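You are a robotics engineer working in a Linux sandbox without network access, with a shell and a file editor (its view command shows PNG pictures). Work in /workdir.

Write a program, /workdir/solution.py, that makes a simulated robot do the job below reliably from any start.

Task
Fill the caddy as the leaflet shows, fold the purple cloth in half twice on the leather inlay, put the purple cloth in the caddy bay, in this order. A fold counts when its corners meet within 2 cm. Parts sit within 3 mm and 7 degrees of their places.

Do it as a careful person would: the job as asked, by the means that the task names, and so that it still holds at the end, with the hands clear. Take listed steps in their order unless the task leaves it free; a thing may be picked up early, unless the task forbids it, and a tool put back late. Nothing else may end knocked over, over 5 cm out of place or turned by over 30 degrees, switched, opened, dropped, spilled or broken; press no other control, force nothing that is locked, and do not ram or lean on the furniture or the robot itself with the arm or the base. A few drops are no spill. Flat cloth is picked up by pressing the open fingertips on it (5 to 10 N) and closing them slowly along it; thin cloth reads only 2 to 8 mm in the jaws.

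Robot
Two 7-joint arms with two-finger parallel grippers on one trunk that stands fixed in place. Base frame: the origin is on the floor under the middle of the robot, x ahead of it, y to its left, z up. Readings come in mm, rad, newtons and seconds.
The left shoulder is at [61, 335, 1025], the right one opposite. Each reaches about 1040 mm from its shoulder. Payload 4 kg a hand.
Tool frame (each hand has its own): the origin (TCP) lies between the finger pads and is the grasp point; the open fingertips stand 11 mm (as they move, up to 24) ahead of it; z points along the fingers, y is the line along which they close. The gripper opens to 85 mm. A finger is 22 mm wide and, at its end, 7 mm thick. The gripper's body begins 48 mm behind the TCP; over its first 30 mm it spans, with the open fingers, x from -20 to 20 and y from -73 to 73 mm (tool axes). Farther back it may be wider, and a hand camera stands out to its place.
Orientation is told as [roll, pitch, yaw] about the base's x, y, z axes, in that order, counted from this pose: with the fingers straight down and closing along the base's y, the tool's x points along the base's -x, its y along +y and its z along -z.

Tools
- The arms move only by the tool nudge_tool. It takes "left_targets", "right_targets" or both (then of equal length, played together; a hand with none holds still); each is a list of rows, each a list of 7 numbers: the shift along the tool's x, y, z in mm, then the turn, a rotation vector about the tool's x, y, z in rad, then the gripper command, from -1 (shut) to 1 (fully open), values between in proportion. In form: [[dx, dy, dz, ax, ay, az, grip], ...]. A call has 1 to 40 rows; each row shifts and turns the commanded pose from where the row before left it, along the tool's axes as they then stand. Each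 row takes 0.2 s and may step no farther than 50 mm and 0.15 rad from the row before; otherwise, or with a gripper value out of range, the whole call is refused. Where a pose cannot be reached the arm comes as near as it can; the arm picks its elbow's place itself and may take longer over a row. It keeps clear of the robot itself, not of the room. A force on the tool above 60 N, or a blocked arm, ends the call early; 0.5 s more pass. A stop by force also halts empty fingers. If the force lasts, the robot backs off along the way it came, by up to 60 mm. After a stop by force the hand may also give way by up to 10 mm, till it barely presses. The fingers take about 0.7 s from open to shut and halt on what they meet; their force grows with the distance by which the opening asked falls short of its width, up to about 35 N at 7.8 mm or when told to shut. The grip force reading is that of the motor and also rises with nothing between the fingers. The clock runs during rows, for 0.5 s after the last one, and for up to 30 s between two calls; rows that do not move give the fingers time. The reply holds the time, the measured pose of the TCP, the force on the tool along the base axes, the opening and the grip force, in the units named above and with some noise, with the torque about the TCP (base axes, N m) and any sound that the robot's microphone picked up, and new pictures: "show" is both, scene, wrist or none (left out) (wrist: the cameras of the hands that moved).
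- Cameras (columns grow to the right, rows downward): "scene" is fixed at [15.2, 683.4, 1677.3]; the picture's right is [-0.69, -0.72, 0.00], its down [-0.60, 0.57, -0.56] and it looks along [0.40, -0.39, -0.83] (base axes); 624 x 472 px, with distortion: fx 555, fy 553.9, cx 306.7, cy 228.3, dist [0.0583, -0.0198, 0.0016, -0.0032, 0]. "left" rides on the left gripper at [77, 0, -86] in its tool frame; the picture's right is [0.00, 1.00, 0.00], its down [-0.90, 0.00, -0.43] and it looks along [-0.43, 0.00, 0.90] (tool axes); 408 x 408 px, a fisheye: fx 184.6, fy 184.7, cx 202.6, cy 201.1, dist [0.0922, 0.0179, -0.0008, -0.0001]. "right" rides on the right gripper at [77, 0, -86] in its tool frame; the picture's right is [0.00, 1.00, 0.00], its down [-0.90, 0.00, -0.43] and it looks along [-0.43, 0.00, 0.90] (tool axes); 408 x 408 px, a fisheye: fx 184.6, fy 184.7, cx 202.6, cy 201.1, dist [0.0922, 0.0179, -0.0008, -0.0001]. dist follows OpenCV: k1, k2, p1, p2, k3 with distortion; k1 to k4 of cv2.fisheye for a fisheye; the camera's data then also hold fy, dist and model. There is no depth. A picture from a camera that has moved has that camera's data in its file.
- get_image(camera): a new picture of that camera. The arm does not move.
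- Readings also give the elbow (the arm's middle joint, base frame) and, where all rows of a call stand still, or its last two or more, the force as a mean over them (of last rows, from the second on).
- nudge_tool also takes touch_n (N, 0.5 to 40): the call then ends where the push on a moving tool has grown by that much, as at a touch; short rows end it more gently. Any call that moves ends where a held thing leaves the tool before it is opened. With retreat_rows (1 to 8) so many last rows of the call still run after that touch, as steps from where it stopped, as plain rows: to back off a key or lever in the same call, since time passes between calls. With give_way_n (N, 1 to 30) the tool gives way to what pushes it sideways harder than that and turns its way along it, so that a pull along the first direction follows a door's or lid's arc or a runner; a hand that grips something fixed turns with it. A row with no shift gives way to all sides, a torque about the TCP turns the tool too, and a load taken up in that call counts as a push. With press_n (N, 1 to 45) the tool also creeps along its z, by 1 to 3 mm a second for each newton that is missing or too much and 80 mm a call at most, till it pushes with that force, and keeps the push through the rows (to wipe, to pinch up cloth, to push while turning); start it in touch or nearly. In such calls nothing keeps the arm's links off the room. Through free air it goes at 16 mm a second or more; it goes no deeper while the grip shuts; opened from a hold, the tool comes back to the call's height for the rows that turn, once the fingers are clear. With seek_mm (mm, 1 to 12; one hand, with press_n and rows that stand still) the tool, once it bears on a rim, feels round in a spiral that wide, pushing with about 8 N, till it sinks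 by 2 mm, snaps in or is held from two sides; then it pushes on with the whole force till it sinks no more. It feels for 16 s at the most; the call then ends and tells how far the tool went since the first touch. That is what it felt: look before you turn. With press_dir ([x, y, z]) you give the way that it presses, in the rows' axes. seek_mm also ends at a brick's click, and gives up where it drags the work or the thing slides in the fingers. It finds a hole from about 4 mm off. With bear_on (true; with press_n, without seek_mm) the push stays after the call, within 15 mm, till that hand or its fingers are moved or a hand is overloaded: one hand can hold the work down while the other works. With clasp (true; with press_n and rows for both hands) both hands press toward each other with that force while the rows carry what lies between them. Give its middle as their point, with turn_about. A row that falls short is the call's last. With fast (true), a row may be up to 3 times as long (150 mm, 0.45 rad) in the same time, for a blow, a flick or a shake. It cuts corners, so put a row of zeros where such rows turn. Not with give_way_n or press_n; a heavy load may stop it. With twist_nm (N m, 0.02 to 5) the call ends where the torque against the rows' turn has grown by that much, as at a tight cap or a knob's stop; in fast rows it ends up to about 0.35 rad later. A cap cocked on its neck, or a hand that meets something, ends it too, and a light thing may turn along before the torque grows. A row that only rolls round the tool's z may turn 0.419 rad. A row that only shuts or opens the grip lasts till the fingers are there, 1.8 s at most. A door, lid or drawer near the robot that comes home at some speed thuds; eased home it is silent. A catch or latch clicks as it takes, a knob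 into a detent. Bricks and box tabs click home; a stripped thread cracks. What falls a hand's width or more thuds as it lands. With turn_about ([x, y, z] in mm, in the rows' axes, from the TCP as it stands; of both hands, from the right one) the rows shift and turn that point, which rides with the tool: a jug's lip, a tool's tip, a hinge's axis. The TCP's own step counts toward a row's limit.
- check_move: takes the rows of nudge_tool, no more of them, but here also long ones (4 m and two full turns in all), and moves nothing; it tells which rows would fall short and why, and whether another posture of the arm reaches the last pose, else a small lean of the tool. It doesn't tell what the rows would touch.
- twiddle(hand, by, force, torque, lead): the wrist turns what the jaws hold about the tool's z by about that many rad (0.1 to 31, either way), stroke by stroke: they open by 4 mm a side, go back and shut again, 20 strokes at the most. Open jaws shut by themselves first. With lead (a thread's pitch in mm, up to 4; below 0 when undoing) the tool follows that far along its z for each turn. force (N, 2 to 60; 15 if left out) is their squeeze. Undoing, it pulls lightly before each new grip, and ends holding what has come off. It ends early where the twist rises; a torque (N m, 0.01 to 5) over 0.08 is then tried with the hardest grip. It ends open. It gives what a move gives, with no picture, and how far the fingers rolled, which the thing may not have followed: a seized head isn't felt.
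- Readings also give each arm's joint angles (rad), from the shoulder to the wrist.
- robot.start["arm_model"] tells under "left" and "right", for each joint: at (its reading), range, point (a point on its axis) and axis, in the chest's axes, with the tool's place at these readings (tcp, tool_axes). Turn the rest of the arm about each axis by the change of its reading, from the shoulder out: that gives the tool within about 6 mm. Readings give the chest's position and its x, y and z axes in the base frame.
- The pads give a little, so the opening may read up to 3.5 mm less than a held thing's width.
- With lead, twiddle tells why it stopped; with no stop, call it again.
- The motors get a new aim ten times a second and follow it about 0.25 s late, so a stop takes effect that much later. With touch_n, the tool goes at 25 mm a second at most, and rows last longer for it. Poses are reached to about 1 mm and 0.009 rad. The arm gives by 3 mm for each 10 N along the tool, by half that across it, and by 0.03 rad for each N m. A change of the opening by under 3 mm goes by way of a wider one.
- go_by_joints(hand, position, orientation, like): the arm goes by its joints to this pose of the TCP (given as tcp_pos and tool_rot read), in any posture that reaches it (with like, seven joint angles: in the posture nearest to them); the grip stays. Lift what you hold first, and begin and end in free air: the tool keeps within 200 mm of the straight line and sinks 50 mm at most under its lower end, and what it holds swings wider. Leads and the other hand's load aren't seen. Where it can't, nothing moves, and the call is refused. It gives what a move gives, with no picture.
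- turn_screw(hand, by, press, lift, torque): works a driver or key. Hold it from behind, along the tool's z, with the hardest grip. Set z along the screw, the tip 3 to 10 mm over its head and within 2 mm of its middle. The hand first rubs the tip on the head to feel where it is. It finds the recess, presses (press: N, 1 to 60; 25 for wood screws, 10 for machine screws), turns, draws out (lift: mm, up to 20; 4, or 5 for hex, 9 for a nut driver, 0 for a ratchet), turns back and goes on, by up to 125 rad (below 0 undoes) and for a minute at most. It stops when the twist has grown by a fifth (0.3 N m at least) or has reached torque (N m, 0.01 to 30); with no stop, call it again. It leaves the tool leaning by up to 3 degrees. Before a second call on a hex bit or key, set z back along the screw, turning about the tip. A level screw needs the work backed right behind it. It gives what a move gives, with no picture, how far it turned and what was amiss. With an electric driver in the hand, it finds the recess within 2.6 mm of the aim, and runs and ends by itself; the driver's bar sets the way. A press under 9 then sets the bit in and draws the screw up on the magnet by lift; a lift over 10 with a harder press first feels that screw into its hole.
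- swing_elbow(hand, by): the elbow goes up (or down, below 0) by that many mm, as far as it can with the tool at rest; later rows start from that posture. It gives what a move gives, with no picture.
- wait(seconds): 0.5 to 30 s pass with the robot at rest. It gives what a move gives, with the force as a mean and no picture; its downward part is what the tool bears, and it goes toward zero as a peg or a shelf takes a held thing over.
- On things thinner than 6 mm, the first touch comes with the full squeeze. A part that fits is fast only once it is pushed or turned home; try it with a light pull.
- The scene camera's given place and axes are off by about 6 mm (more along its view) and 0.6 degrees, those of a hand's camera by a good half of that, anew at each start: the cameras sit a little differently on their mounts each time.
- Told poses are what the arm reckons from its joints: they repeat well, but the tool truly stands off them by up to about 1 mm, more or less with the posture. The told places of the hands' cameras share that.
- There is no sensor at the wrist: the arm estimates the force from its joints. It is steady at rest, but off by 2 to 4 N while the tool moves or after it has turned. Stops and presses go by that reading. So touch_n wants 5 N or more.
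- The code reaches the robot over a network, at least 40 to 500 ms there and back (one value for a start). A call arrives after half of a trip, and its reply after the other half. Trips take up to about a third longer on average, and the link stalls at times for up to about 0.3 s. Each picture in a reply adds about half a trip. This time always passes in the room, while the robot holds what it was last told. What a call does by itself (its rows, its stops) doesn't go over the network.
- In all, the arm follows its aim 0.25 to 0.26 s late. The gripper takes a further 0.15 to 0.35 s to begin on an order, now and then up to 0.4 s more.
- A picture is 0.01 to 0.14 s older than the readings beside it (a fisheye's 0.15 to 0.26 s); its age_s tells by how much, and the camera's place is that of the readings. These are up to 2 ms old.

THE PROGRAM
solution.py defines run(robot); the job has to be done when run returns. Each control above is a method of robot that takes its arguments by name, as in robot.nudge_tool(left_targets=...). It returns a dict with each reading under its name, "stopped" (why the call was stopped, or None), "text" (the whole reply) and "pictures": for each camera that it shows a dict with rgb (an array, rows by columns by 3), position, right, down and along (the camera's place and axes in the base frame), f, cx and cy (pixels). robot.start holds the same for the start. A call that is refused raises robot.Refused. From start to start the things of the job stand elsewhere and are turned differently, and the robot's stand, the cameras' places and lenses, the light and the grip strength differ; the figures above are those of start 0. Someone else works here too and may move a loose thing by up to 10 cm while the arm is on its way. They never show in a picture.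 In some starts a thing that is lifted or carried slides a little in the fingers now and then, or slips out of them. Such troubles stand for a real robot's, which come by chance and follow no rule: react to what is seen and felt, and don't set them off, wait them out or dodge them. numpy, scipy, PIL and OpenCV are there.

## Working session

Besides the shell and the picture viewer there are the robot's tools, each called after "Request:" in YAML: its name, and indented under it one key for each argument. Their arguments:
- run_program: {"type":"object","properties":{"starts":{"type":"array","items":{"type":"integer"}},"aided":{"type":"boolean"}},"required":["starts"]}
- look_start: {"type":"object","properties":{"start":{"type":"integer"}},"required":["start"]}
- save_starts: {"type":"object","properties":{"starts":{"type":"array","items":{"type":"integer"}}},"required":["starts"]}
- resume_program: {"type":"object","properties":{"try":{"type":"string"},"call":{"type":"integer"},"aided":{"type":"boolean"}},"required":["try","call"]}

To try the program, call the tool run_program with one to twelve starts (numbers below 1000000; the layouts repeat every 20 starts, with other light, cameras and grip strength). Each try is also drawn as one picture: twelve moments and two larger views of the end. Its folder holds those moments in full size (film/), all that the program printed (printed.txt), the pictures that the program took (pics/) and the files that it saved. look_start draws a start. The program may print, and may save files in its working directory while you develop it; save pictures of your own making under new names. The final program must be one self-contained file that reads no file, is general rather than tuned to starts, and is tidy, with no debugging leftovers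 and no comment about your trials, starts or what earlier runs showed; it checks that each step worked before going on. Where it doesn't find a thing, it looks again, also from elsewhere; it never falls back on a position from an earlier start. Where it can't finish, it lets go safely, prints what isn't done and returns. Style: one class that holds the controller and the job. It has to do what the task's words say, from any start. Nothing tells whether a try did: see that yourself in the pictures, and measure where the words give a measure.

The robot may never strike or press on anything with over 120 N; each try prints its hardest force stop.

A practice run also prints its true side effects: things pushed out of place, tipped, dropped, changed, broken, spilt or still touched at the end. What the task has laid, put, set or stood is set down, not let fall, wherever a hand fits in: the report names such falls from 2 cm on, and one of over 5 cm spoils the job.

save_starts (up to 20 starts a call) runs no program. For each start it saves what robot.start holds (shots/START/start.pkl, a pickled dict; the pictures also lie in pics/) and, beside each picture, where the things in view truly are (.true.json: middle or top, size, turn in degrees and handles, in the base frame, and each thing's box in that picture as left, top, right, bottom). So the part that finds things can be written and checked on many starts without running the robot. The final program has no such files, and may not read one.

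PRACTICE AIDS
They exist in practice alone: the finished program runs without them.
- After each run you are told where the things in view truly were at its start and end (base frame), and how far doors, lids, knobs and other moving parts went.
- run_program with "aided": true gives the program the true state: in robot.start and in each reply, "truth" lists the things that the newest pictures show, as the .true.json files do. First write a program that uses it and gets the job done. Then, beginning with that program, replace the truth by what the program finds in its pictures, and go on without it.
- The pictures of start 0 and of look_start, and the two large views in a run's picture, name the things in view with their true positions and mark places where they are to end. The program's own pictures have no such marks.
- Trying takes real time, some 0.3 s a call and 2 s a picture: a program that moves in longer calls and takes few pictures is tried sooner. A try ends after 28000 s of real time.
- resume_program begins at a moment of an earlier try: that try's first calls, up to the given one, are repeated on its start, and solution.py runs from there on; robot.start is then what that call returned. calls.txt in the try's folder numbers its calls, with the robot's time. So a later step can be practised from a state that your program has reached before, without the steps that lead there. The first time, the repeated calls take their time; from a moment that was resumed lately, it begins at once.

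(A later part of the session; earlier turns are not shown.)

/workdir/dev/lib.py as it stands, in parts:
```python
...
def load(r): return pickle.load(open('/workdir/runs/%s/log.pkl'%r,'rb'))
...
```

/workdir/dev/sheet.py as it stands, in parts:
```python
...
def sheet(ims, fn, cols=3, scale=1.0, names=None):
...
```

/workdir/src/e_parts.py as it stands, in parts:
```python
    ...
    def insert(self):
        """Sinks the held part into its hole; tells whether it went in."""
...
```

```bash
cd /workdir; cat src/d_ctl.py; cat dev/wrap.py; cat dev/m0.py dev/m3.py dev/m6.py dev/m7.py dev/cn.sh
```

```text
class CaddyJob:
    """The controller of both arms and the job that they do."""

    def __init__(self, robot):
        self.robot = robot
        self.reply = robot.start
        chest, chest_axes = np.array(self.reply['chest position']), np.array(self.reply['chest axes'])
        self.shoulder, self.aim, self.opening = {}, {}, {}
        for hand in HANDS:
            model = robot.start['arm_model'][hand]
            self.shoulder[hand] = chest + np.array(model['point'][1]) @ chest_axes
            self.opening[hand] = FULL_OPENING
            spin = np.sign(np.dot(model['axis'][6], -np.array(model['tool_axes'][2])))
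            heading = self.bearing(hand, self.reply[hand + '_tcp_pos'])
            heading += spin * np.degrees(self.reply[hand + '_joint angles'][6])
            self.aim[hand] = np.r_[0, 0, 0, heading, 0, 0]
            self.aim[hand] = self.pose(hand)
        self.mount, self.cast = np.zeros(7), np.zeros(2)
        self.inlay = self.caddy = self.leaflet = self.leaflet_points = self.held = self.cloth = None
        self.waiting = list(PARTS)  # the parts that are not in the caddy yet
        self.seen = {}  # where they were last seen

    # ------------------------------------------------------------ controller

    def bearing(self, hand, point):
        return azimuth(np.asarray(point, float)[:3] - self.shoulder[hand])

    def facing(self, hand, point, heading):
        """The heading, counted so that turning to it keeps the last joint off its end."""
        bearing = self.bearing(hand, point)
        return bearing + wrap(heading - bearing)

    def pose(self, hand):
        axes = Rotation.from_euler('xyz', self.reply[hand + '_tool_rot']).as_matrix() @ yawed(180)
        heading, roll, dip = Rotation.from_matrix(axes).as_euler('ZXY', degrees=True)
        heading = self.aim[hand][3] + wrap(heading - self.aim[hand][3])
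        return np.r_[self.reply[hand + '_tcp_pos'], heading, -dip, roll]

    def width(self, hand):
        return self.reply[hand + '_grip_width']

    def rows(self, paths, step, turn=0.14):
        """The rows that lead the hands together through their poses (each with or without an opening)."""
        rows = {hand: [] for hand in paths}
        at = {hand: np.r_[self.aim[hand], self.opening[hand]] for hand in paths}
        for goals in zip(*paths.values()):
            goals = {hand: np.r_[goal, at[hand][6]][:7] for hand, goal in zip(paths, goals)}
            count = max(max(norm(goals[h][:3] - at[h][:3]) / step,
                            np.radians(abs(goals[h][3:6] - at[h][3:6]).sum()) / turn) for h in paths)
            for hand, goal in goals.items():
                poses = np.linspace(at[hand], goal, max(1, int(np.ceil(count))) + 1)
                axes = tool_axes(poses)
                shifts = np.einsum('ni,nij->nj', np.diff(poses[:, :3], axis=0), axes[:-1])
                turns = Rotation.from_matrix(axes[:-1].transpose(0, 2, 1) @ axes[1:]).as_rotvec()
                grip = float(np.clip(2 * goal[6] / FULL_OPENING - 1, -1, 1))
                rows[hand] += [[*map(float, s), *map(float, t), grip] for s, t in zip(shifts, turns)]
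            at = goals
        return rows, at

    def move(self, paths, step=45.0, rest=0, **options):
        """Plays the paths; tells whether they were played to their end."""
        rows, ends = self.rows(paths, step)
        for hand in paths:
            rows[hand] += [[0.0] * 6 + rows[hand][-1][6:]] * rest
        for first in range(0, len(rows[hand]), 40):
            targets = {hand + '_targets': rows[hand][first:first + 40] for hand in paths}
            self.reply = self.robot.nudge_tool(**targets, **options)
            whole = not self.reply['stopped'] and 'out of reach' not in self.reply['text']
            if not whole:
                break
        for hand, end in ends.items():
            self.aim[hand], self.opening[hand] = end[:6], end[6]
            error = self.pose(hand) - end[:6]
            settled = whole and 'press_n' not in options and norm(error[:3]) < 3
            self.aim[hand] = end[:6] + error * (0.5 if settled else 1.0)
        return whole

    def in_reach(self, paths):
        rows, _ = self.rows(paths, 150, 0.4)
        return 'short' not in self.robot.check_move(**{hand + '_targets': rows[hand] for hand in paths})['text']

    def go(self, hand, *poses, **options):
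        """Leads a hand through free air."""
        if not self.move({hand: poses}, **options):
            raise Trouble(f"the {hand} hand did not get there: {self.reply['stopped'] or 'out of reach'}")

    def feel(self, hand, pose, force=8):
        """Leads a hand gently toward a pose; tells whether it touched something on the way."""
        return not self.move({hand: [pose]}, step=10, touch_n=force)

    def settle(self, goals, within=0.4):
        """Trims the hands until they read their goals."""
        for _ in range(3):
            if all(norm(self.pose(hand)[:3] - goal[:3]) < within for hand, goal in goals.items()):
                break
            self.move({hand: [goal] for hand, goal in goals.items()}, rest=1)

    def set_jaws(self, hands, opening, rest=3, **options):
        return self.move({hand: [np.r_[self.aim[hand], opening]] for hand in hands}, rest=rest, **options)

    def awkwardness(self, hand, poses, opening, obstacles, room=20.0):
        """For each pose, a cost of the arm's strain and of a tight fit; 10 and more means that it won't do."""
        strain = np.maximum(arm_strain(self.shoulder[hand], poses),
                            1 + (wrist_of(poses)[:, 1] - self.inlay[1] - SIDE_ROOM) / 60)
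        clearance = hand_clearance(poses, opening, obstacles)
        return strain + 2.5 * np.maximum(0, 1 - clearance / room) + 10 * (strain > 1) + 10 * (clearance < 1)

    def lift_elbow(self, hand):
        """Swings an elbow that stands out sideways up again, to keep it off the walls."""
        sideways = unit(np.cross(UP, wrist_of(self.aim[hand]) - self.shoulder[hand]))
        if abs((self.reply[hand + '_elbow'] - self.shoulder[hand]) @ sideways) > 110:
            self.reply = self.robot.swing_elbow(hand=hand, by=250)

    def travel(self, hand, goal, step=45.0):
        """Leads a hand over the parts and round the leaflet to a pose."""
        start = self.aim[hand]
        first, last = (raised(pose, max(0, CLEAR_Z - 15 - pose[2])) for pose in (start, goal[:6]))
        middle = (first + last) / 2
        if self.leaflet is not None:
            def cost(back):
                via = middle - [back, 0, 0, 0, 0, 0]
                poses = np.vstack([np.linspace(first, via, 8), np.linspace(via, last, 8)])
                return self.awkwardness(hand, poses, FULL_OPENING, self.leaflet_points, 50).mean() + abs(back) / 900
            middle[0] -= min((0, 50, 100, 160, 220, -60, -120), key=cost)
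        if first[2] > start[2] + 5:
            self.go(hand, first, step=step)
        self.lift_elbow(hand)
        self.go(hand, np.r_[middle, goal[6:]], last, goal[:6], step=step)

    def ease_arm(self, hand, pose):
        """Takes a free hand to a pose in the open and gives its arm an easy posture."""
        self.travel(hand, pose)
        here = self.reply[hand + '_tcp_pos'], self.reply[hand + '_tool_rot']
        if abs(np.subtract(self.reply[hand + '_joint angles'], EASY_JOINTS))[[2, 4, 5]].max() > 0.6:
            self.reply = self.robot.go_by_joints(hand=hand, position=here[0], orientation=here[1], like=EASY_JOINTS)
            self.aim[hand] = self.pose(hand)

    def look(self, pose=None):
        """What the left hand's camera sees, from a pose or from where it is."""
        if pose is not None:
            self.travel('left', np.asarray(pose, float))
        self.move({'left': [self.aim['left']]}, show='wrist')
        return View(self.reply, self.mount, self.cast)

# ======== development wrapper
import pickle, traceback, inspect
np.set_printoptions(suppress=True, precision=1, linewidth=250)
NOTES=open('notes.txt','w'); LOG=[]; T={}; JOB=[None]; SNAP={}; STATE=None; N0=0
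def freeze(j):
    d={k:v for k,v in j.__dict__.items() if k not in('robot','reply','leaflet_points')}
    d['seen']={PARTS.index(p):tuple(v) for p,v in j.seen.items()}; d['waiting']=[PARTS.index(p) for p in j.waiting]
    d['held']=j.held and (PARTS.index(j.held.part),*j.held[1:])
    d['cloth']=j.cloth and tuple(j.cloth)
    return pickle.dumps(d)
def thaw(j,b):
    import base64
    d=pickle.loads(base64.b64decode(b)); d.pop('leaflet_points',None)
    d['seen']={PARTS[i]:Sighting(*v) for i,v in d.get('seen',{}).items()}; d['waiting']=[PARTS[i] for i in d.get('waiting',[])]
    d['held']=d.get('held') and Hold(PARTS[d['held'][0]],*d['held'][1:])
    d['cloth']=d.get('cloth') and Outline(*d['cloth'])
    j.__dict__.update(d)
    if j.leaflet is not None: j.leaflet_points=leaflet_points(j.leaflet)
    for h in HANDS: j.aim[h]=j.pose(h)
def say(*a): print(*a, file=NOTES, flush=True)
def tfoot(n): return np.array(T[n]['centre'][:2]+[T[n]['foot_top_z'][0]],float)
class Spy:
    def __init__(s,r): s.r=r; s.start=r.start; s.Refused=r.Refused; s.n=0; s.far=0; s.farn=0; s.was=set(); s.note(r.start,'start')
    def note(s,rep,name):
        j=JOB[0]; held=j.held.part.name if j and j.held else None
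        for t in rep.get('truth',[]):
            o=T.get(t['name'])
            if o and 'centre' in t and t['name']!=held and t['name'] not in s.was and 'cloth' not in t['name'] and norm(np.array(t['centre'])-o['centre'])>3: say('   MOVED',s.n,rep['t'],t['name'],o['centre'],t['centre'],o.get('yaw'),t.get('yaw'),'tilt',t.get('tilt'),'tcp',rep['left_tcp_pos'])
            T[t['name']]=t
            if t['name']!=held: s.was.discard(t['name'])
        if held: s.was.add(held)
        if rep.get('pictures') and name!='start':
            st=[f.function for f in inspect.stack()[2:7]]
            r={k:v for k,v in rep.items() if k!='truth'}; r['T']=dict(T); r['n']=s.n; r['held']=held
            LOG.append(('/'.join(x for x in st if x not in('look','f','<listcomp>','g'))[:40],r))
    def __getattr__(s,name):
        def f(**k):
            j=JOB[0]
            if j: SNAP[s.n]=freeze(j)
            s.n+=1
            rep=getattr(s.r,name)(**k)
            if name!='check_move':
                if (rep['stopped'] and 'touch_n' not in k) or ('out of reach' in rep['text'] and name!='swing_elbow'): say('   STOP',s.n,rep['t'],name,(rep['stopped'] or rep['text'][-300:])[:200],rep['left_tcp_pos'])
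                if name=='go_by_joints': say('   joints',k['hand'],s.n,rep[k['hand']+'_joint angles'])
                for l in rep['text'].split('\n'):
                    if 'sound' in l or 'heard' in l: say('   SOUND',s.n,l[:150])
                s.note(rep,name)
                if j and j.inlay is not None and rep['left_elbow'][1]-j.inlay[1]>s.far: s.far=rep['left_elbow'][1]-j.inlay[1]; s.farn=s.n
            return rep
        return f
def spy(name,after):
    old=getattr(CaddyJob,name)
    def g(self,*a,**k):
        try: out=old(self,*a,**k)
        except Trouble as e: say('   TROUBLE in',name,self.robot.n,e); raise
        try: after(self,out,*a,**k)
        except Exception as e: say('   (spy',name,repr(e),')')
        return out
    setattr(CaddyJob,name,g)
def _scan(j,o,**k): say('scan',j.robot.n,' '.join('%s %.2f%s e%.0f'%(p.name[:3],s.score,'L'*int(s.axis[2]<.5),norm((middle_of(p,s)-T[p.name]['centre'])[:2]) if p.name in T else -1) for p,s in j.seen.items()))
def _grasp(j,o,p):
    s=j.seen[p]; say(p.name[:6],j.robot.n,'t%.0f'%j.reply['t'],'score %.2f %.1f'%(s.score,s.contrast),'err',(middle_of(p,s)-T[p.name]['centre']) if p.name in T else '','pose',j.aim['left'][3:5],'hold',np.array(j.held[1:]),'w',j.width('left'),'q',np.array(j.reply['left_joint angles'])[[2,4,5,6]])
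spy('scan',_scan); spy('grasp',_grasp)
spy('survey',lambda j,o:say('survey',j.robot.n,j.inlay,j.leaflet,j.caddy,np.round(j.mount*[1,1,1,10,10,10,100],1)))
spy('insert',lambda j,o:say('      in',o,j.robot.n,j.aim['left'][3:5],j.caddy))
spy('set_down',lambda j,o:say('      set down',j.robot.n,j.aim['left']))
spy('find_holes',lambda j,o,v:say('   find_holes',j.robot.n,j.caddy))
def run(robot):
    j=JOB[0]=CaddyJob(Spy(robot))
    if STATE: thaw(j,STATE); j.robot.n=N0
    try: main(j)
    except Exception: say(traceback.format_exc()); print(traceback.format_exc()[-600:])
    say('end',j.robot.n,j.reply['t'],'elbow',j.robot.far,j.robot.farn)
    st={k:v for k,v in j.__dict__.items() if k not in('robot','reply','seen','waiting','held','cloth')}
    SNAP[j.robot.n]=freeze(j); pickle.dump(SNAP,open('snap.pkl','wb')); pickle.dump(st,open('state.pkl','wb')); pickle.dump(LOG,open('log.pkl','wb'))

def tcorners(): return np.array(T['purple cloth']['own_corners'])
def spread(C): return max(norm(a-b) for a in C for b in C)
def pairs(C): return np.array([norm(C[i]-C[k]) for i in range(4) for k in range(i)])
def ftips(j): return {h:(j.pose(h)[:3]+tip_length(0)*tool_axes(j.pose(h))[:,2]) for h in HANDS}
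spy('look_at_cloth',lambda j,o,*a:say('cloth',j.robot.n,'seen',o.corners[:,:2].round().astype(int).tolist(),'area',o.area,'size',cloth_size(o,cloth_axis(o,0)),'\n      true',tcorners().round().astype(int).tolist(),'pairs',np.sort(pairs(tcorners()))))
spy('plan_lay',lambda j,o,*a:say('  lay',j.robot.n,o[0],o[-1]))
spy('plan_pinch',lambda j,o,*a:say('  plan',o[0],[tuple(np.round(g,1).tolist()) for g in o[1].values()]))
RUB0=CaddyJob.rub
spy('rub',lambda j,o,op,f:say('  rub',j.robot.n,op,'w',[j.width(h) for h in op],'tips',[ftips(j)[h] for h in op],'q',[np.array(j.reply[h+'_joint angles'])[[2,4,5,6]] for h in op]))
def peek(j,tag,m,way,hands=('left',)):
    j.move({h:[j.aim[h]] for h in hands},show='wrist'); C=tcorners()
    say('  ',tag,'w',[j.width(h) for h in hands],((C-np.r_[m[:2],740])@yawed(way)).round().astype(int).tolist(),'spread %.0f'%spread(C))
def main(j): j.work()
def main(j):
    j.fold_cloth(FOLDS[1])
    j.stow_cloth()
CaddyJob.rub=RUB0
def main(j):
    m=j.cloth.corners.mean(0); way=cloth_axis(j.cloth,-95)
    for turn,ahead,left,force in ((0,25,0,9),(0,0,0,9),(90,0,0,9),(90,0,0,15)):
        say('trial',turn,ahead,left,force)
        goal=tips_at(np.r_[placed(np.r_[m,way],[ahead,left,0])[:2],748],[way+180-turn if turn else way,0,0],80)
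        j.travel('left',np.r_[raised(goal,60),80]); j.go('left',goal,step=15,rest=1)
        j.rub({'left':(80,0)},force); peek(j,'pinch',m,way)
        if j.width('left')>7:
            j.rub({'left':(0,24)},force); j.rub({'left':(24,0)},force); peek(j,'again',m,way)
        j.lift_hands(['left'],25); peek(j,'lift ',m,way); j.lift_hands(['left'],-18)
        j.rub({'left':(0,80)},5); j.lift_hands(['left'],80); peek(j,'after',m,way)
def pk(j,tag,pic=False):
    j.move({h:[j.aim[h]] for h in (HANDS if pic else ['left'])},show='wrist'); C=tcorners()[[0,3,2,1]]; t=ftips(j)
    way=azimuth(t['left']-t['right'])-90; D=(C-t['right'])@yawed(way)
    say('  ',tag,'w',j.width('left'),j.width('right'),'along',D[:,0].round().astype(int),'across',D[:,1].round().astype(int),'spread %.0f'%spread(C),'F %.0f'%((np.subtract(j.reply['right_contact_force'],j.reply['left_contact_force'])@toward(way+90))/2))
def main(j):
    fold=FOLDS[1]._replace(openings=(50,50),insets=(18,11))
    pick,grips=j.plan_pinch(fold); j.hover(fold,pick,grips); lay=j.lay_spots(fold,abs(grips['left'].across))
    CaddyJob.has_cloth=lambda j,hands:j.width('right')<8
    for k in range(3):
        if j.pinch(fold,pick,grips): break
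        j.move({'left':[j.aim['left']]},show='wrist'); C=tcorners(); d=(C.mean(0)-pick[:3])@toward(pick[3]); pick[:2]+=(d*toward(pick[3]))[:2]; say('shift',d)
    else: return
    pk(j,'pinch',1)
    pick,half=j.pinched_line(fold,ftips(j))
    G=lambda d:{h:g._replace(across=np.sign(g.across)*(half+d)) for h,g in grips.items()}
    j.move(j.grip_paths(G(-0.5),j.lift_spots(pick,lay)),step=15,rest=2)
    for d,step in ((-0.5,15),(1,15),(2.5,15),(2.5,40),(2.5,7),(4,15)):
        j.move(j.grip_paths(G(d),lay[:1]),rest=3); pk(j,'hang %.1f'%d,1)
        j.move(j.grip_paths(G(d),lay[1:]),step=step); pk(j,'          laid %d'%step)
        j.move(j.grip_paths(G(d),[lay[4]+[0,0,45,0,-20],lay[0]]),step=30)
#!/bin/bash
# cloth notes of a run number
for R in /workdir/runs/$1_*; do echo "== $R"; grep -E "TROUBLE|STOP|MOVED|SOUND|set down|^cloth|true \[|plan|  lay|rub|Error|^end" $R/notes.txt | sed -e 's/array//g; s/ q \[.*//; s/seen \[\[.*area/area/' | cut -c1-200; done
```

```bash
cd /workdir; ls -t dev | head -60 | tr '\n' ' '; echo; ls runs | tr '\n' ' '; echo; for r in runs/041* runs/042* runs/043*; do echo "== $r"; cut -c1-170 $r/notes.txt | grep -v "^  rub\|plan" | head -30; done
```

```text
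t26.py hs.py m7.py wrap.py m6.py cn.sh m3.py m0.py t25.py m5.py m4.py t24.py lib.py t23.py t22.py t21.py t20.py t17.py t18.py t19.py t16.py t13.py t14.py t15.py ed.py m2.py m1.py t12.py t11.py t8.py t10.py t9.py t5.py t6.py t7.py slides.py t4.py h1.py e23.py e22.py e21.py cl.py e20.py e19.py e18.py e17.py e16.py e15.py e14.py e13.py e12.py e11.py e10.py e9.py e8.py e7.py e6.py show.py e5.py e4.py 
002_start0 003_start0 003_start12 003_start7 004_start0 005_start0 006_start0 007_start0 008_start0 009_start0 010_start0 011_start0 012_start0 013_start0 014_start0 015_start0 016_start0 017_start0 018_start0 019_start0 020_start0 021_start0 022_start0 023_start0 024_start0 025_start0 026_start1 026_start2 027_start10 027_start2 027_start3 027_start4 027_start5 027_start6 027_start8 027_start9 028_start31 029_start31 030_start31 031_start133 031_start134 031_start135 031_start136 031_start137 031_start138 032_start133 033_start133 033_start135 033_start138 033_start139 033_start140 033_start147 034_start147 035_start147 036_start147 037_start147 038_start147 039_start147 040_start152 040_start153 040_start155 040_start159 041_start153 042_start153 043_start153 
== runs/041_start153
trial 0 25 0 9
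   pinch w [4.8] [[-35, -48, 8], [-54, -38, 1], [-60, -40, 2], [-58, -24, 3]] spread 34
   lift  w [4.0] [[-37, -48, 24], [-56, -33, 1], [-61, -34, 2], [-59, -17, 5]] spread 43
   STOP 232 522.5 nudge_tool stopped in row 3 (left hand): the held thing left the tool; the commanded pose is now the measured one [467.2, 119.2, 774.0]
   after w [80.0] [[-53, -72, 4], [-58, -73, 1], [-62, -73, 2], [-63, -57, 3]] spread 19
trial 0 0 0 9
   pinch w [11.6] [[-52, -36, 4], [-54, -46, 1], [-59, -48, 2], [-58, -31, 3]] spread 17
   again w [12.0] [[-54, -36, 4], [-54, -48, 1], [-58, -50, 2], [-58, -33, 3]] spread 17
   lift  w [11.6] [[-57, -25, 3], [-58, -38, 1], [-63, -38, 2], [-60, -21, 4]] spread 17
   after w [80.0] [[-58, -69, 5], [-57, -80, 1], [-62, -82, 2], [-60, -64, 3]] spread 18
trial 90 0 0 9
   pinch w [4.8] [[-46, -64, 3], [-44, -88, 1], [-54, -83, 2], [-51, -56, 2]] spread 33
   lift  w [4.4] [[-33, -67, 5], [-43, -88, 1], [-49, -81, 1], [-39, -60, 2]] spread 28
   after w [80.0] [[-54, -70, 4], [-53, -92, 1], [-64, -85, 2], [-61, -63, 3]] spread 31
trial 90 0 0 15
   pinch w [12.0] [[-49, -55, 3], [-54, -75, 1], [-61, -66, 1], [-51, -45, 1]] spread 30
   again w [11.6] [[-50, -54, 3], [-54, -75, 1], [-63, -65, 1], [-52, -44, 1]] spread 31
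   lift  w [10.8] [[-40, -64, 4], [-50, -83, 1], [-57, -76, 1], [-45, -52, 2]] spread 31
   after w [80.0] [[-52, -72, 4], [-45, -93, 1], [-54, -91, 2], [-56, -65, 2]] spread 30
end 273 622.7 elbow 203.0 234
== runs/042_start153
False
   pinch w 69.9 62.4 along [-114 -109  128  129] across [-10  -4 -10 -10] spread 243 F 1
   hang -0.5 w 69.9 62.4 along [  8  14 250 251] across [53 58 44 44] spread 243 F -0
             laid 15 w 69.5 61.6 along [-163 -158   84   86] across [44 50 52 53] spread 249 F 1
   hang 1.0 w 69.9 62.4 along [ 20  24 267 268] across [52 59 53 53] spread 248 F 0
             laid 15 w 69.5 61.6 along [-141 -136  106  108] across [42 49 56 56] spread 249 F -1
   hang 2.5 w 69.9 62.4 along [ 42  47 289 290] across [51 57 52 52] spread 248 F 1
             laid 15 w 69.2 61.6 along [-119 -115  126  128] across [44 52 61 62] spread 247 F 1
   hang 2.5 w 69.9 62.4 along [ 63  67 309 310] across [51 57 57 57] spread 248 F 1
             laid 40 w 69.5 61.6 along [-100  -95  146  147] across [46 53 66 66] spread 248 F 1
   hang 2.5 w 69.9 62.4 along [ 83  87 329 331] across [53 60 58 58] spread 249 F 0
             laid 7 w 69.5 61.6 along [-73 -70 169 171] across [47 55 72 72] spread 245 F -0
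   hang 4.0 w 69.9 62.4 along [108 112 353 355] across [53 60 64 64] spread 247 F 0
             laid 15 w 69.5 61.2 along [-51 -48 181 183] across [50 56 79 79] spread 235 F 1
end 227 489.3 elbow 163.10000000000002 218
== runs/043_start153
   pinch w 11.2 3.6 along [-108 -106  106  108] across [-1  5 -6 -7] spread 216 F 1
   hang -0.5 w 10.4 3.6 along [-14  -6  -2  -1] across [ 3 10  3 -1] spread 13 F 1
             laid 15 w 10.4 3.2 along [-109 -110 -109  -99] across [ 2 12  8 -3] spread 18 F 1
   hang 1.0 w 10.4 3.2 along [-11  -7  -3   2] across [ 5 14  8  2] spread 15 F 3
             laid 15 w 10.0 3.2 along [-108 -109 -108 -103] across [ 2 13  5 -3] spread 17 F 1
   hang 2.5 w 8.1 3.2 along [-21 -16   2   5] across [  4  10 -10  -3] spread 28 F 3
             laid 15 w 3.2 3.2 along [-110 -111 -111 -100] across [  6  12  -7 -11] spread 26 F 1
   hang 2.5 w 2.9 2.9 along [-20 -16  -8   3] across [ 5 11 -8 -8] spread 27 F 1
             laid 40 w 3.2 2.9 along [-111 -112 -111 -101] across [  6  12  -7 -10] spread 25 F -0
   hang 2.5 w 2.9 2.9 along [-18 -13  -8   2] across [ 7 13 -6 -4] spread 24 F 1
             laid 7 w 3.2 2.9 along [-112 -111 -112 -100] across [  7  13  -8 -11] spread 27 F 1
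   hang 4.0 w 2.9 2.9 along [-19 -14 -12   2] across [ 8 13 -7 -1] spread 22 F 2
             laid 15 w 3.2 2.9 along [-111 -112 -112 -100] across [  8  14  -8 -10] spread 27 F 2
end 225 477.3 elbow 163.0 225
```

```bash
cd /workdir; python - <<'P'
import pickle
L=pickle.load(open('runs/040_start153/log.pkl','rb'))
print(L[-1][1]['T']['purple cloth'])
for i,(t,r) in enumerate(L): print(i,r['n'],t,list(r['pictures']),end=' | ')
P
cat dev/sheet.py; cat src/b_geom.py | head -115
```

```text
{'name': 'purple cloth', 'centre': [510.0, 422.0, 754.0], 'corners': [[438.0, 370.0, 747.0], [557.0, 337.0, 749.0], [575.0, 463.0, 748.0], [453.0, 480.0, 755.0]], 'top_z': 791.0, 'own_corners': [[453.0, 480.0, 755.0], [438.0, 370.0, 747.0], [438.0, 371.0, 746.0], [494.0, 474.0, 746.0]], 'lies_open': 0.26}
0 6 move/survey/work ['left'] | 1 8 move/survey/work ['left'] | 2 10 move/survey/work ['left'] | 3 12 move/survey/work ['left'] | 4 14 move/survey/work ['left'] | 5 16 move/survey/work ['left'] | 6 18 move/survey/work ['left'] | 7 20 move/scan/fill_caddy ['left'] | 8 22 move/scan/fill_caddy ['left'] | 9 24 move/scan/fill_caddy ['left'] | 10 26 move/scan/fill_caddy ['left'] | 11 28 move/scan/fill_caddy ['left'] | 12 30 move/scan/fill_caddy ['left'] | 13 32 move/locate/grasp ['left'] | 14 34 move/locate/grasp ['left'] | 15 36 move/grasp/stow ['left'] | 16 44 move/insert/stow ['left'] | 17 52 move/locate/grasp ['left'] | 18 54 move/locate/grasp ['left'] | 19 56 move/grasp/stow ['left'] | 20 64 move/insert/stow ['left'] | 21 70 move/locate/grasp ['left'] | 22 72 move/locate/grasp ['left'] | 23 74 move/grasp/stow ['left'] | 24 79 move/insert/stow ['left'] | 25 88 move/locate/grasp ['left'] | 26 90 move/locate/grasp ['left'] | 27 92 move/grasp/stow ['left'] | 28 97 move/insert/stow ['left']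 | 29 106 move/locate/grasp ['left'] | 30 108 move/locate/grasp ['left'] | 31 110 move/grasp/stow ['left'] | 32 118 move/insert/stow ['left'] | 33 125 move/locate/grasp ['left'] | 34 127 move/locate/grasp ['left'] | 35 129 move/grasp/stow ['left'] | 36 134 move/insert/stow ['left'] | 37 143 move/locate/grasp ['left'] | 38 145 move/locate/grasp ['left'] | 39 147 move/grasp/stow ['left'] | 40 155 move/insert/stow ['left'] | 41 161 move/check_caddy/fill_caddy/work ['left'] | 42 163 move/look_at_cloth/fold_cloth ['left'] | 43 165 move/look_at_cloth/fold_cloth ['left'] | 44 171 move/fold_cloth/<lambda>/work ['left'] | 45 182 move/look_at_cloth/fold_cloth ['left'] | 46 184 move/look_at_cloth/fold_cloth ['left'] | 47 190 move/fold_cloth/<lambda>/work ['left'] | 48 201 move/look_at_cloth/fold_cloth ['left'] | 49 208 move/fold_cloth/<lambda>/work ['left'] | 50 223 move/look_at_cloth/fold_cloth ['left'] | 51 225 move/stow_cloth/work/main ['left'] | 52 227 move/carry_cloth/stow_cloth/work ['left'] | 53 236 move/look_at_cloth/stow_cloth ['left'] | import sys, pickle, cv2, numpy as np
def sheet(ims, fn, cols=3, scale=1.0, names=None):
    out=[]
    for i,im in enumerate(ims):
        im=np.ascontiguousarray(im)
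        if scale!=1: im=cv2.resize(im,None,fx=scale,fy=scale,interpolation=cv2.INTER_CUBIC if scale>1 else cv2.INTER_AREA)
        else: im=im.copy()
        if names: cv2.putText(im,str(names[i]),(4,16),0,0.55,(255,255,0),2)
        out.append(im)
    H=max(o.shape[0] for o in out); W=max(o.shape[1] for o in out)
    out=[np.pad(o,((0,H-o.shape[0]),(0,W-o.shape[1]),(0,0))) for o in out]
    while len(out)%cols: out.append(np.zeros_like(out[0]))
    cv2.imwrite(fn,np.vstack([np.hstack(out[i:i+cols]) for i in range(0,len(out),cols)])[...,::-1])
if __name__=='__main__':
    L=pickle.load(open(sys.argv[1],'rb'))
    cols=int(sys.argv[2]); sc=float(sys.argv[3]); pats=sys.argv[4:]
    ims=[];names=[]
    for n,r in L:
        if pats and not any(p in n for p in pats): continue
        for c,p in r['pictures'].items(): ims.append(p['rgb']); names.append(n)
    sheet(ims,'/workdir/v/a.png',cols,sc,names)


# ---------------------------------------------------------------- geometry

def norm(v):
    return np.linalg.norm(v, axis=-1)


def unit(v):
    return v / (norm(v)[..., None] + 1e-12)


def wrap(angle, period=360):
    return (angle + period / 2) % period - period / 2


def toward(angle):
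    """The level unit vector with this azimuth."""
    a = np.radians(angle)
    return np.stack([np.cos(a), np.sin(a), 0 * a], -1)


def azimuth(v):
    return np.degrees(np.arctan2(v[..., 1], v[..., 0]))


def yawed(angle):
    return Rotation.from_euler('z', angle, degrees=True).as_matrix()


def placed(spot, points):
    """Points given on a thing, in the base frame; spot is the thing's [x, y, z, yaw]."""
    return spot[:3] + np.asarray(points, float) @ yawed(spot[3]).T


def raised(pose, by):
    return pose + np.array([0, 0, by, 0, 0, 0])


def tool_axes(pose):
    angles = np.asarray(pose, float)[..., [3, 5, 4]] * [1, 1, -1]
    axes = Rotation.from_euler('ZXY', angles.reshape(-1, 3), degrees=True).as_matrix() @ FINGERS_DOWN
    return axes.reshape(*angles.shape, 3)


def wrist_of(pose):
    return pose[..., :3] - HAND_LENGTH * tool_axes(pose)[..., 2]


def poses_at(point, headings, tilts):
    return np.array([[*point, heading, tilt, 0] for heading in headings for tilt in tilts], float)


def camera_over(point, z, angles):
    """The pose with its TCP at the height z and its camera straight above the point."""
    return np.r_[(point - tool_axes([0, 0, 0, *angles]) @ CAMERA_PLACE)[:2], z, angles]


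def tip_length(opening):
    """How far the fingertips stand ahead of the TCP."""
    return max(11.0, np.sqrt(57.15 ** 2 - (opening / 2 - 5) ** 2) - 32.8)


def tips_at(point, angles, opening=0.0):
    """The pose with the middle of the fingertips over the point and their lowest edge level with it."""
    pose = np.concatenate(np.broadcast_arrays(point, angles), -1, dtype=float)
    axes = tool_axes(pose)
    pose[..., :3] -= axes[..., 2] * tip_length(opening)
    pose[..., 2] += abs(axes[..., 2, :2]) @ [10, opening / 2 + 6]
    return pose


def arm_strain(shoulder, poses):
    """For each pose, 0 where the arm stands easily, rising to 1 near a joint's end or a straight wrist."""
    poses = np.atleast_2d(poses)
    axes = tool_axes(poses)
    fingers, camera = axes[:, :, 2], axes[:, :, 0]
    reach = wrist_of(poses) - shoulder
    span, out = norm(reach), unit(reach)
    sideways = unit(np.cross(UP, out))
    bend = np.clip((FOREARM ** 2 + span ** 2 - UPPER_ARM ** 2) / (2 * FOREARM * span), -1, 1)[:, None]
    forearm = out * bend - np.cross(out, sideways) * np.sqrt(1 - bend ** 2)
    pitch = np.degrees(np.arccos(np.clip((forearm * fingers).sum(1), -1, 1)))
    hinge = unit(np.cross(forearm, fingers) + 0.3 * sideways)
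    twist = np.degrees(np.arctan2((camera * hinge).sum(1), (camera * np.cross(fingers, hinge)).sum(1)))
    return np.max([0 * span, (span - 650) / 60, (350 - span) / 70, (abs(twist) - 100) / 38,
                   (pitch - 92) / 18, (35 - pitch) / 25], 0)


def hand_clearance(poses, opening, points):
    """For each pose, the least distance between the hand with its camera and the points."""
    poses = np.atleast_2d(poses)
    tip, half = tip_length(opening), opening / 2
    boxes = np.array([  # from and to along the tool's x, half the size along its y, from and to along its z
        (-11, 11, half + 7.5, tip - 18, tip), (-14, 14, half + 14, tip - 38, tip - 18),
        (-20, 20, half + 31, tip - 60, tip - 38), (-38, 38, 73, -140, tip - 60),
        (0, 100, 45, -140, -70), (-65, 65, 65, -330, -110)])
    local = np.einsum('npi,nij->npj', points - poses[:, None, :3], tool_axes(poses))
    x, y, z = (local[..., i, None] for i in range(3))
    gaps = (np.maximum(boxes[:, 0] - x, x - boxes[:, 1]), abs(y) - boxes[:, 2],
            np.maximum(boxes[:, 3] - z, z - boxes[:, 4]))
    return np.sqrt(sum(np.maximum(gap, 0) ** 2 for gap in gaps).min(axis=(1, 2)))


def hull_points(part, foot, axis=UP):
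    """Points spread over the surface of a part."""
    first = unit(np.cross(axis, [0.6, 0.8, 0.01]))
    ring = toward(np.arange(0, 360, 30.0))[:, :2] @ np.array([first, np.cross(axis, first)])
    heights = np.linspace(0, part.height, 7)
    radii = [max(r for low, high, r, _ in part.bands if low - 6 <= h <= high + 6) for h in heights]
    return np.vstack([foot + h * axis + r * ring for h, r in zip(heights, radii)])
```

```bash
cd /workdir; python - <<'P'
import pickle,sys
sys.path.insert(0,'dev')
from sheet import sheet
ims=[];names=[]
for s,idx in (('153',(43,46,50)),):
    L=pickle.load(open('runs/040_start%s/log.pkl'%s,'rb'))
    for i in idx: ims.append(L[i][1]['pictures']['left']['rgb']); names.append(i)
L=pickle.load(open('runs/043_start153/log.pkl','rb'))
for t,r in L:
    if len(r['pictures'])==2 and len(ims)<9:
        for c in r['pictures']: ims.append(r['pictures'][c]['rgb']); names.append(c+str(r['n']))
sheet(ims,'v/a.png',3,1.2,names)
P
for f in dev/e2[0-3].py dev/e1[5-9].py; do echo "--- $f"; head -c 700 $f; done | cut -c1-200 | head -90
```

```text
--- dev/e20.py
def run(robot):
    c = Ctl(robot); W = 64; A0 = -25
    c.move('right', [([330, 50, 900], None), ([380, -150, 950], tool(270))])
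    fr = lambda a: frame([0, -1], a)
    P = np.array([452., 110.5 + 17])
    c.move('left', [(at(v3(P, 850), fr(A0), W), fr(A0), G(W)), (at(v3(P, 744), fr(A0), W), fr(A0))], still=3, show='wrist'); c.st('over')
    c.play({'left': [(None, None, G(W))] * 6 + [(None, None, G(x)) for x in np.linspace(W - 3.1, 0, 17)] + [(None, None, -1)] * 3}, press_n=9, press_dir=[float(x) for x in fr(A0).T @ [0, 0, -1]], show
    def go(tag, pts, step=12):
        c.move('left', [(at(v3([P[0], y], 741 + z), fr(a)), fr(a)) for y, z, a in pts], step=step, sho--- dev/e21.py
def run(robot):
    c = Ctl(robot); W = 50
    ux = np.array([1., 0]); LEAN = 10
    R = {'left': frame(ux, -LEAN), 'right': frame(-ux, -LEAN)}
    P = {'right': np.array([413., 235]), 'left': np.array([505., 235])}
    c.play({h: [(at(v3(P[h], 820), R[h], W), R[h], G(W)), (at(v3(P[h], 744), R[h], W), R[h])] for h in H2}, still=3)
    wide_pinch(c, H2, W); c.st('pinch', H2)
    P = {h: (c.pose(h)[0] + R[h][:, 2] * tip(0))[:2] + ux * (1.5 if h == 'right' else -1.5) for h in H2}
    def go(tag, pts, step=15, still=0):
        pts = [tuple(p) + (0,) for p in pts]
        c.play({h: [(at(v3([P[h][0], p[0]], 741 + p[1]), turn([1, 0, 0], p[2]) @ R[h]), turn([1, 0, 0], p[2]) @ R[h]) for p in pts] f--- dev/e22.py
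def run(robot):
    c = Ctl(robot); W = 64
    ux = np.array([1., 0]); LEAN = 10
    R = {'left': frame(ux, -LEAN), 'right': frame(-ux, -LEAN)}
    P = {'right': np.array([413., 235]), 'left': np.array([500., 235])}
    c.play({h: [(at(v3(P[h], 820), R[h], W), R[h], G(W)), (at(v3(P[h], 744), R[h], W), R[h])] for h in H2}, still=3)
    wide_pinch(c, H2, W, n=12); c.st('pinch', H2)
    P = {h: (c.pose(h)[0] + R[h][:, 2] * tip(0))[:2] + ux * (1.5 if h == 'right' else -1.5) for h in H2}
    def go(tag, pts, step=15, still=0):
        pts = [tuple(p) + (0,) for p in pts]
        c.play({h: [(at(v3([P[h][0], p[0]], 741 + p[1]), turn([1, 0, 0], p[2]) @ R[h]), turn([1, 0, 0], p[2]) @ R[h]) for p in --- dev/e23.py
def run(robot):
    c = Ctl(robot); LEAN = 10
    c.img('left', 'a'); C = np.array(c.T['purple cloth']['own_corners'])[:, :2]
    for k, (W, n, ir, il, off) in enumerate(TRIALS):
        e = unit(C[0] + C[3] - C[1] - C[2]); u = np.array([e[1], -e[0]]); m = C.mean(0)
        m = m + u * (((C[2] + C[3]) / 2 - m) @ u) + e * off
        R = {'left': frame(u, -LEAN), 'right': frame(-u, -LEAN)}
        P = {'right': m + u * ir, 'left': m + u * il}
        c.play({h: [(at(v3(P[h], 790), R[h], W), R[h], G(W)), (at(v3(P[h], 746), R[h], W), R[h])] for h in H2}, still=2)
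        c.play({h: [(c.cmd[h][0] + at(v3(P[h], 744), R[h], W) - c.pose(h)[0], None)] for h in H2}, still=1)
        wide_pinch(c, H2,--- dev/e15.py
def run(robot):
    c = Ctl(robot); W = 80
    C = np.array(c.T['purple cloth']['own_corners'])[:, :2]
    e = unit(C[0] + C[3] - C[1] - C[2]); u = np.array([e[1], -e[0]]); m = C.mean(0)
    R = frame(u, 0); P = m + u * 50
    c.move('left', [(at(v3(P, 820), R, W), R, G(W)), (at(v3(P, 746), R, W), R)], still=3, show='wrist'); c.st('over')
    pinch(c, ['left'], W, n=9, rows=21); c.st('pinch')
    def go(tag, pts, step=15):
        wp = []
        for s, z, a in pts:
            Q = turn(v3(u), -a) @ R; wp.append((at(v3(P + e * s, 741 + z), Q), Q))
        c.move('left', wp, step=step, show='wrist'); c.st(tag)
    go('l1', [(0, 50, 0)])
    go('l2', [(0, 90, 0), (-40, 110, 0), (-90, 105, 0), --- dev/e16.py
def run(robot):
    c = Ctl(robot); W = 56; ROLL = 30
    C = np.array(c.T['purple cloth']['own_corners'])[:, :2]
    e = unit(C[0] + C[3] - C[1] - C[2]); u = np.array([e[1], -e[0]]); m = C.mean(0)
    LEAN = 10
    R = {'left': frame(u, -LEAN), 'right': frame(-u, -LEAN)}
    P = {'right': m + u * 13, 'left': m + u * 108}
    c.move('left', [(at(v3(P['left'] + u * 30, 860), R['left']), R['left'], G(W))])
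    c.move('right', [([380, -100, 950], tool(200), G(W)), ([330, 50, 900], tool(300)), (at(v3(P['right'] - u * 30, 860), R['right']), R['right'])])
    c.play({h: [(at(v3(P[h], 790), R[h], W), R[h], G(W)), (at(v3(P[h], 744), R[h], W), R[h])] for h in H2}, still=3, show='wrist'); c.st('over',--- dev/e17.py
def run(robot):
    c = Ctl(robot); W = 56; ROLL = 30
    C = np.array(c.T['purple cloth']['own_corners'])[:, :2]
    e = unit(C[0] + C[3] - C[1] - C[2]); u = np.array([e[1], -e[0]]); m = C.mean(0)
    LEAN = 10
    R = {'left': frame(u, -LEAN), 'right': frame(-u, -LEAN)}
    P = {'right': m + u * 13, 'left': m + u * 108}
    c.move('left', [(at(v3(P['left'] + u * 30, 860), R['left']), R['left'], G(W))])
    c.move('right', [([380, -100, 950], tool(200), G(W)), ([330, 50, 900], tool(300)), (at(v3(P['right'] - u * 30, 860), R['right']), R['right'])])
    c.play({h: [(at(v3(P[h], 790), R[h], W), R[h], G(W)), (at(v3(P[h], 744), R[h], W), R[h])] for h in H2}, still=3, show='wrist'); c.st('over',--- dev/e18.py
def run(robot):
    c = Ctl(robot)
    C = np.array([[379, 362], [370, 113], [622, 102], [630, 351]], float)
    u = unit(C[0] + C[1] - C[2] - C[3]); e = unit(C[3] - C[2]); out = {'left': e, 'right': -e}; m = C.mean(0) + 3.5 * u
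    W = 44; IN_E = 10
    R = {'left': frame(e, 0), 'right': frame(-e, 0)}
    P = {h: m + out[h] * (125 - IN_E) for h in H2}
    c.play({'left': [([550, 400, 900], R['left'])], 'right': [([500, -100, 950], R['right'])]})
    c.play({h: [(at(v3(P[h], 800), R[h], W), R[h], G(W)), (at(v3(P[h], 743), R[h], W), R[h])] for h in H2}, still=3)
    pinch(c, H2, W, n=9, rows=12); c.st('pinch', H2)
    c.play({h: [(at(v3(P[h], 841), R[h]), R[h])] for h in H2}, step=15)
    ey --- dev/e19.py
def run(robot):
```

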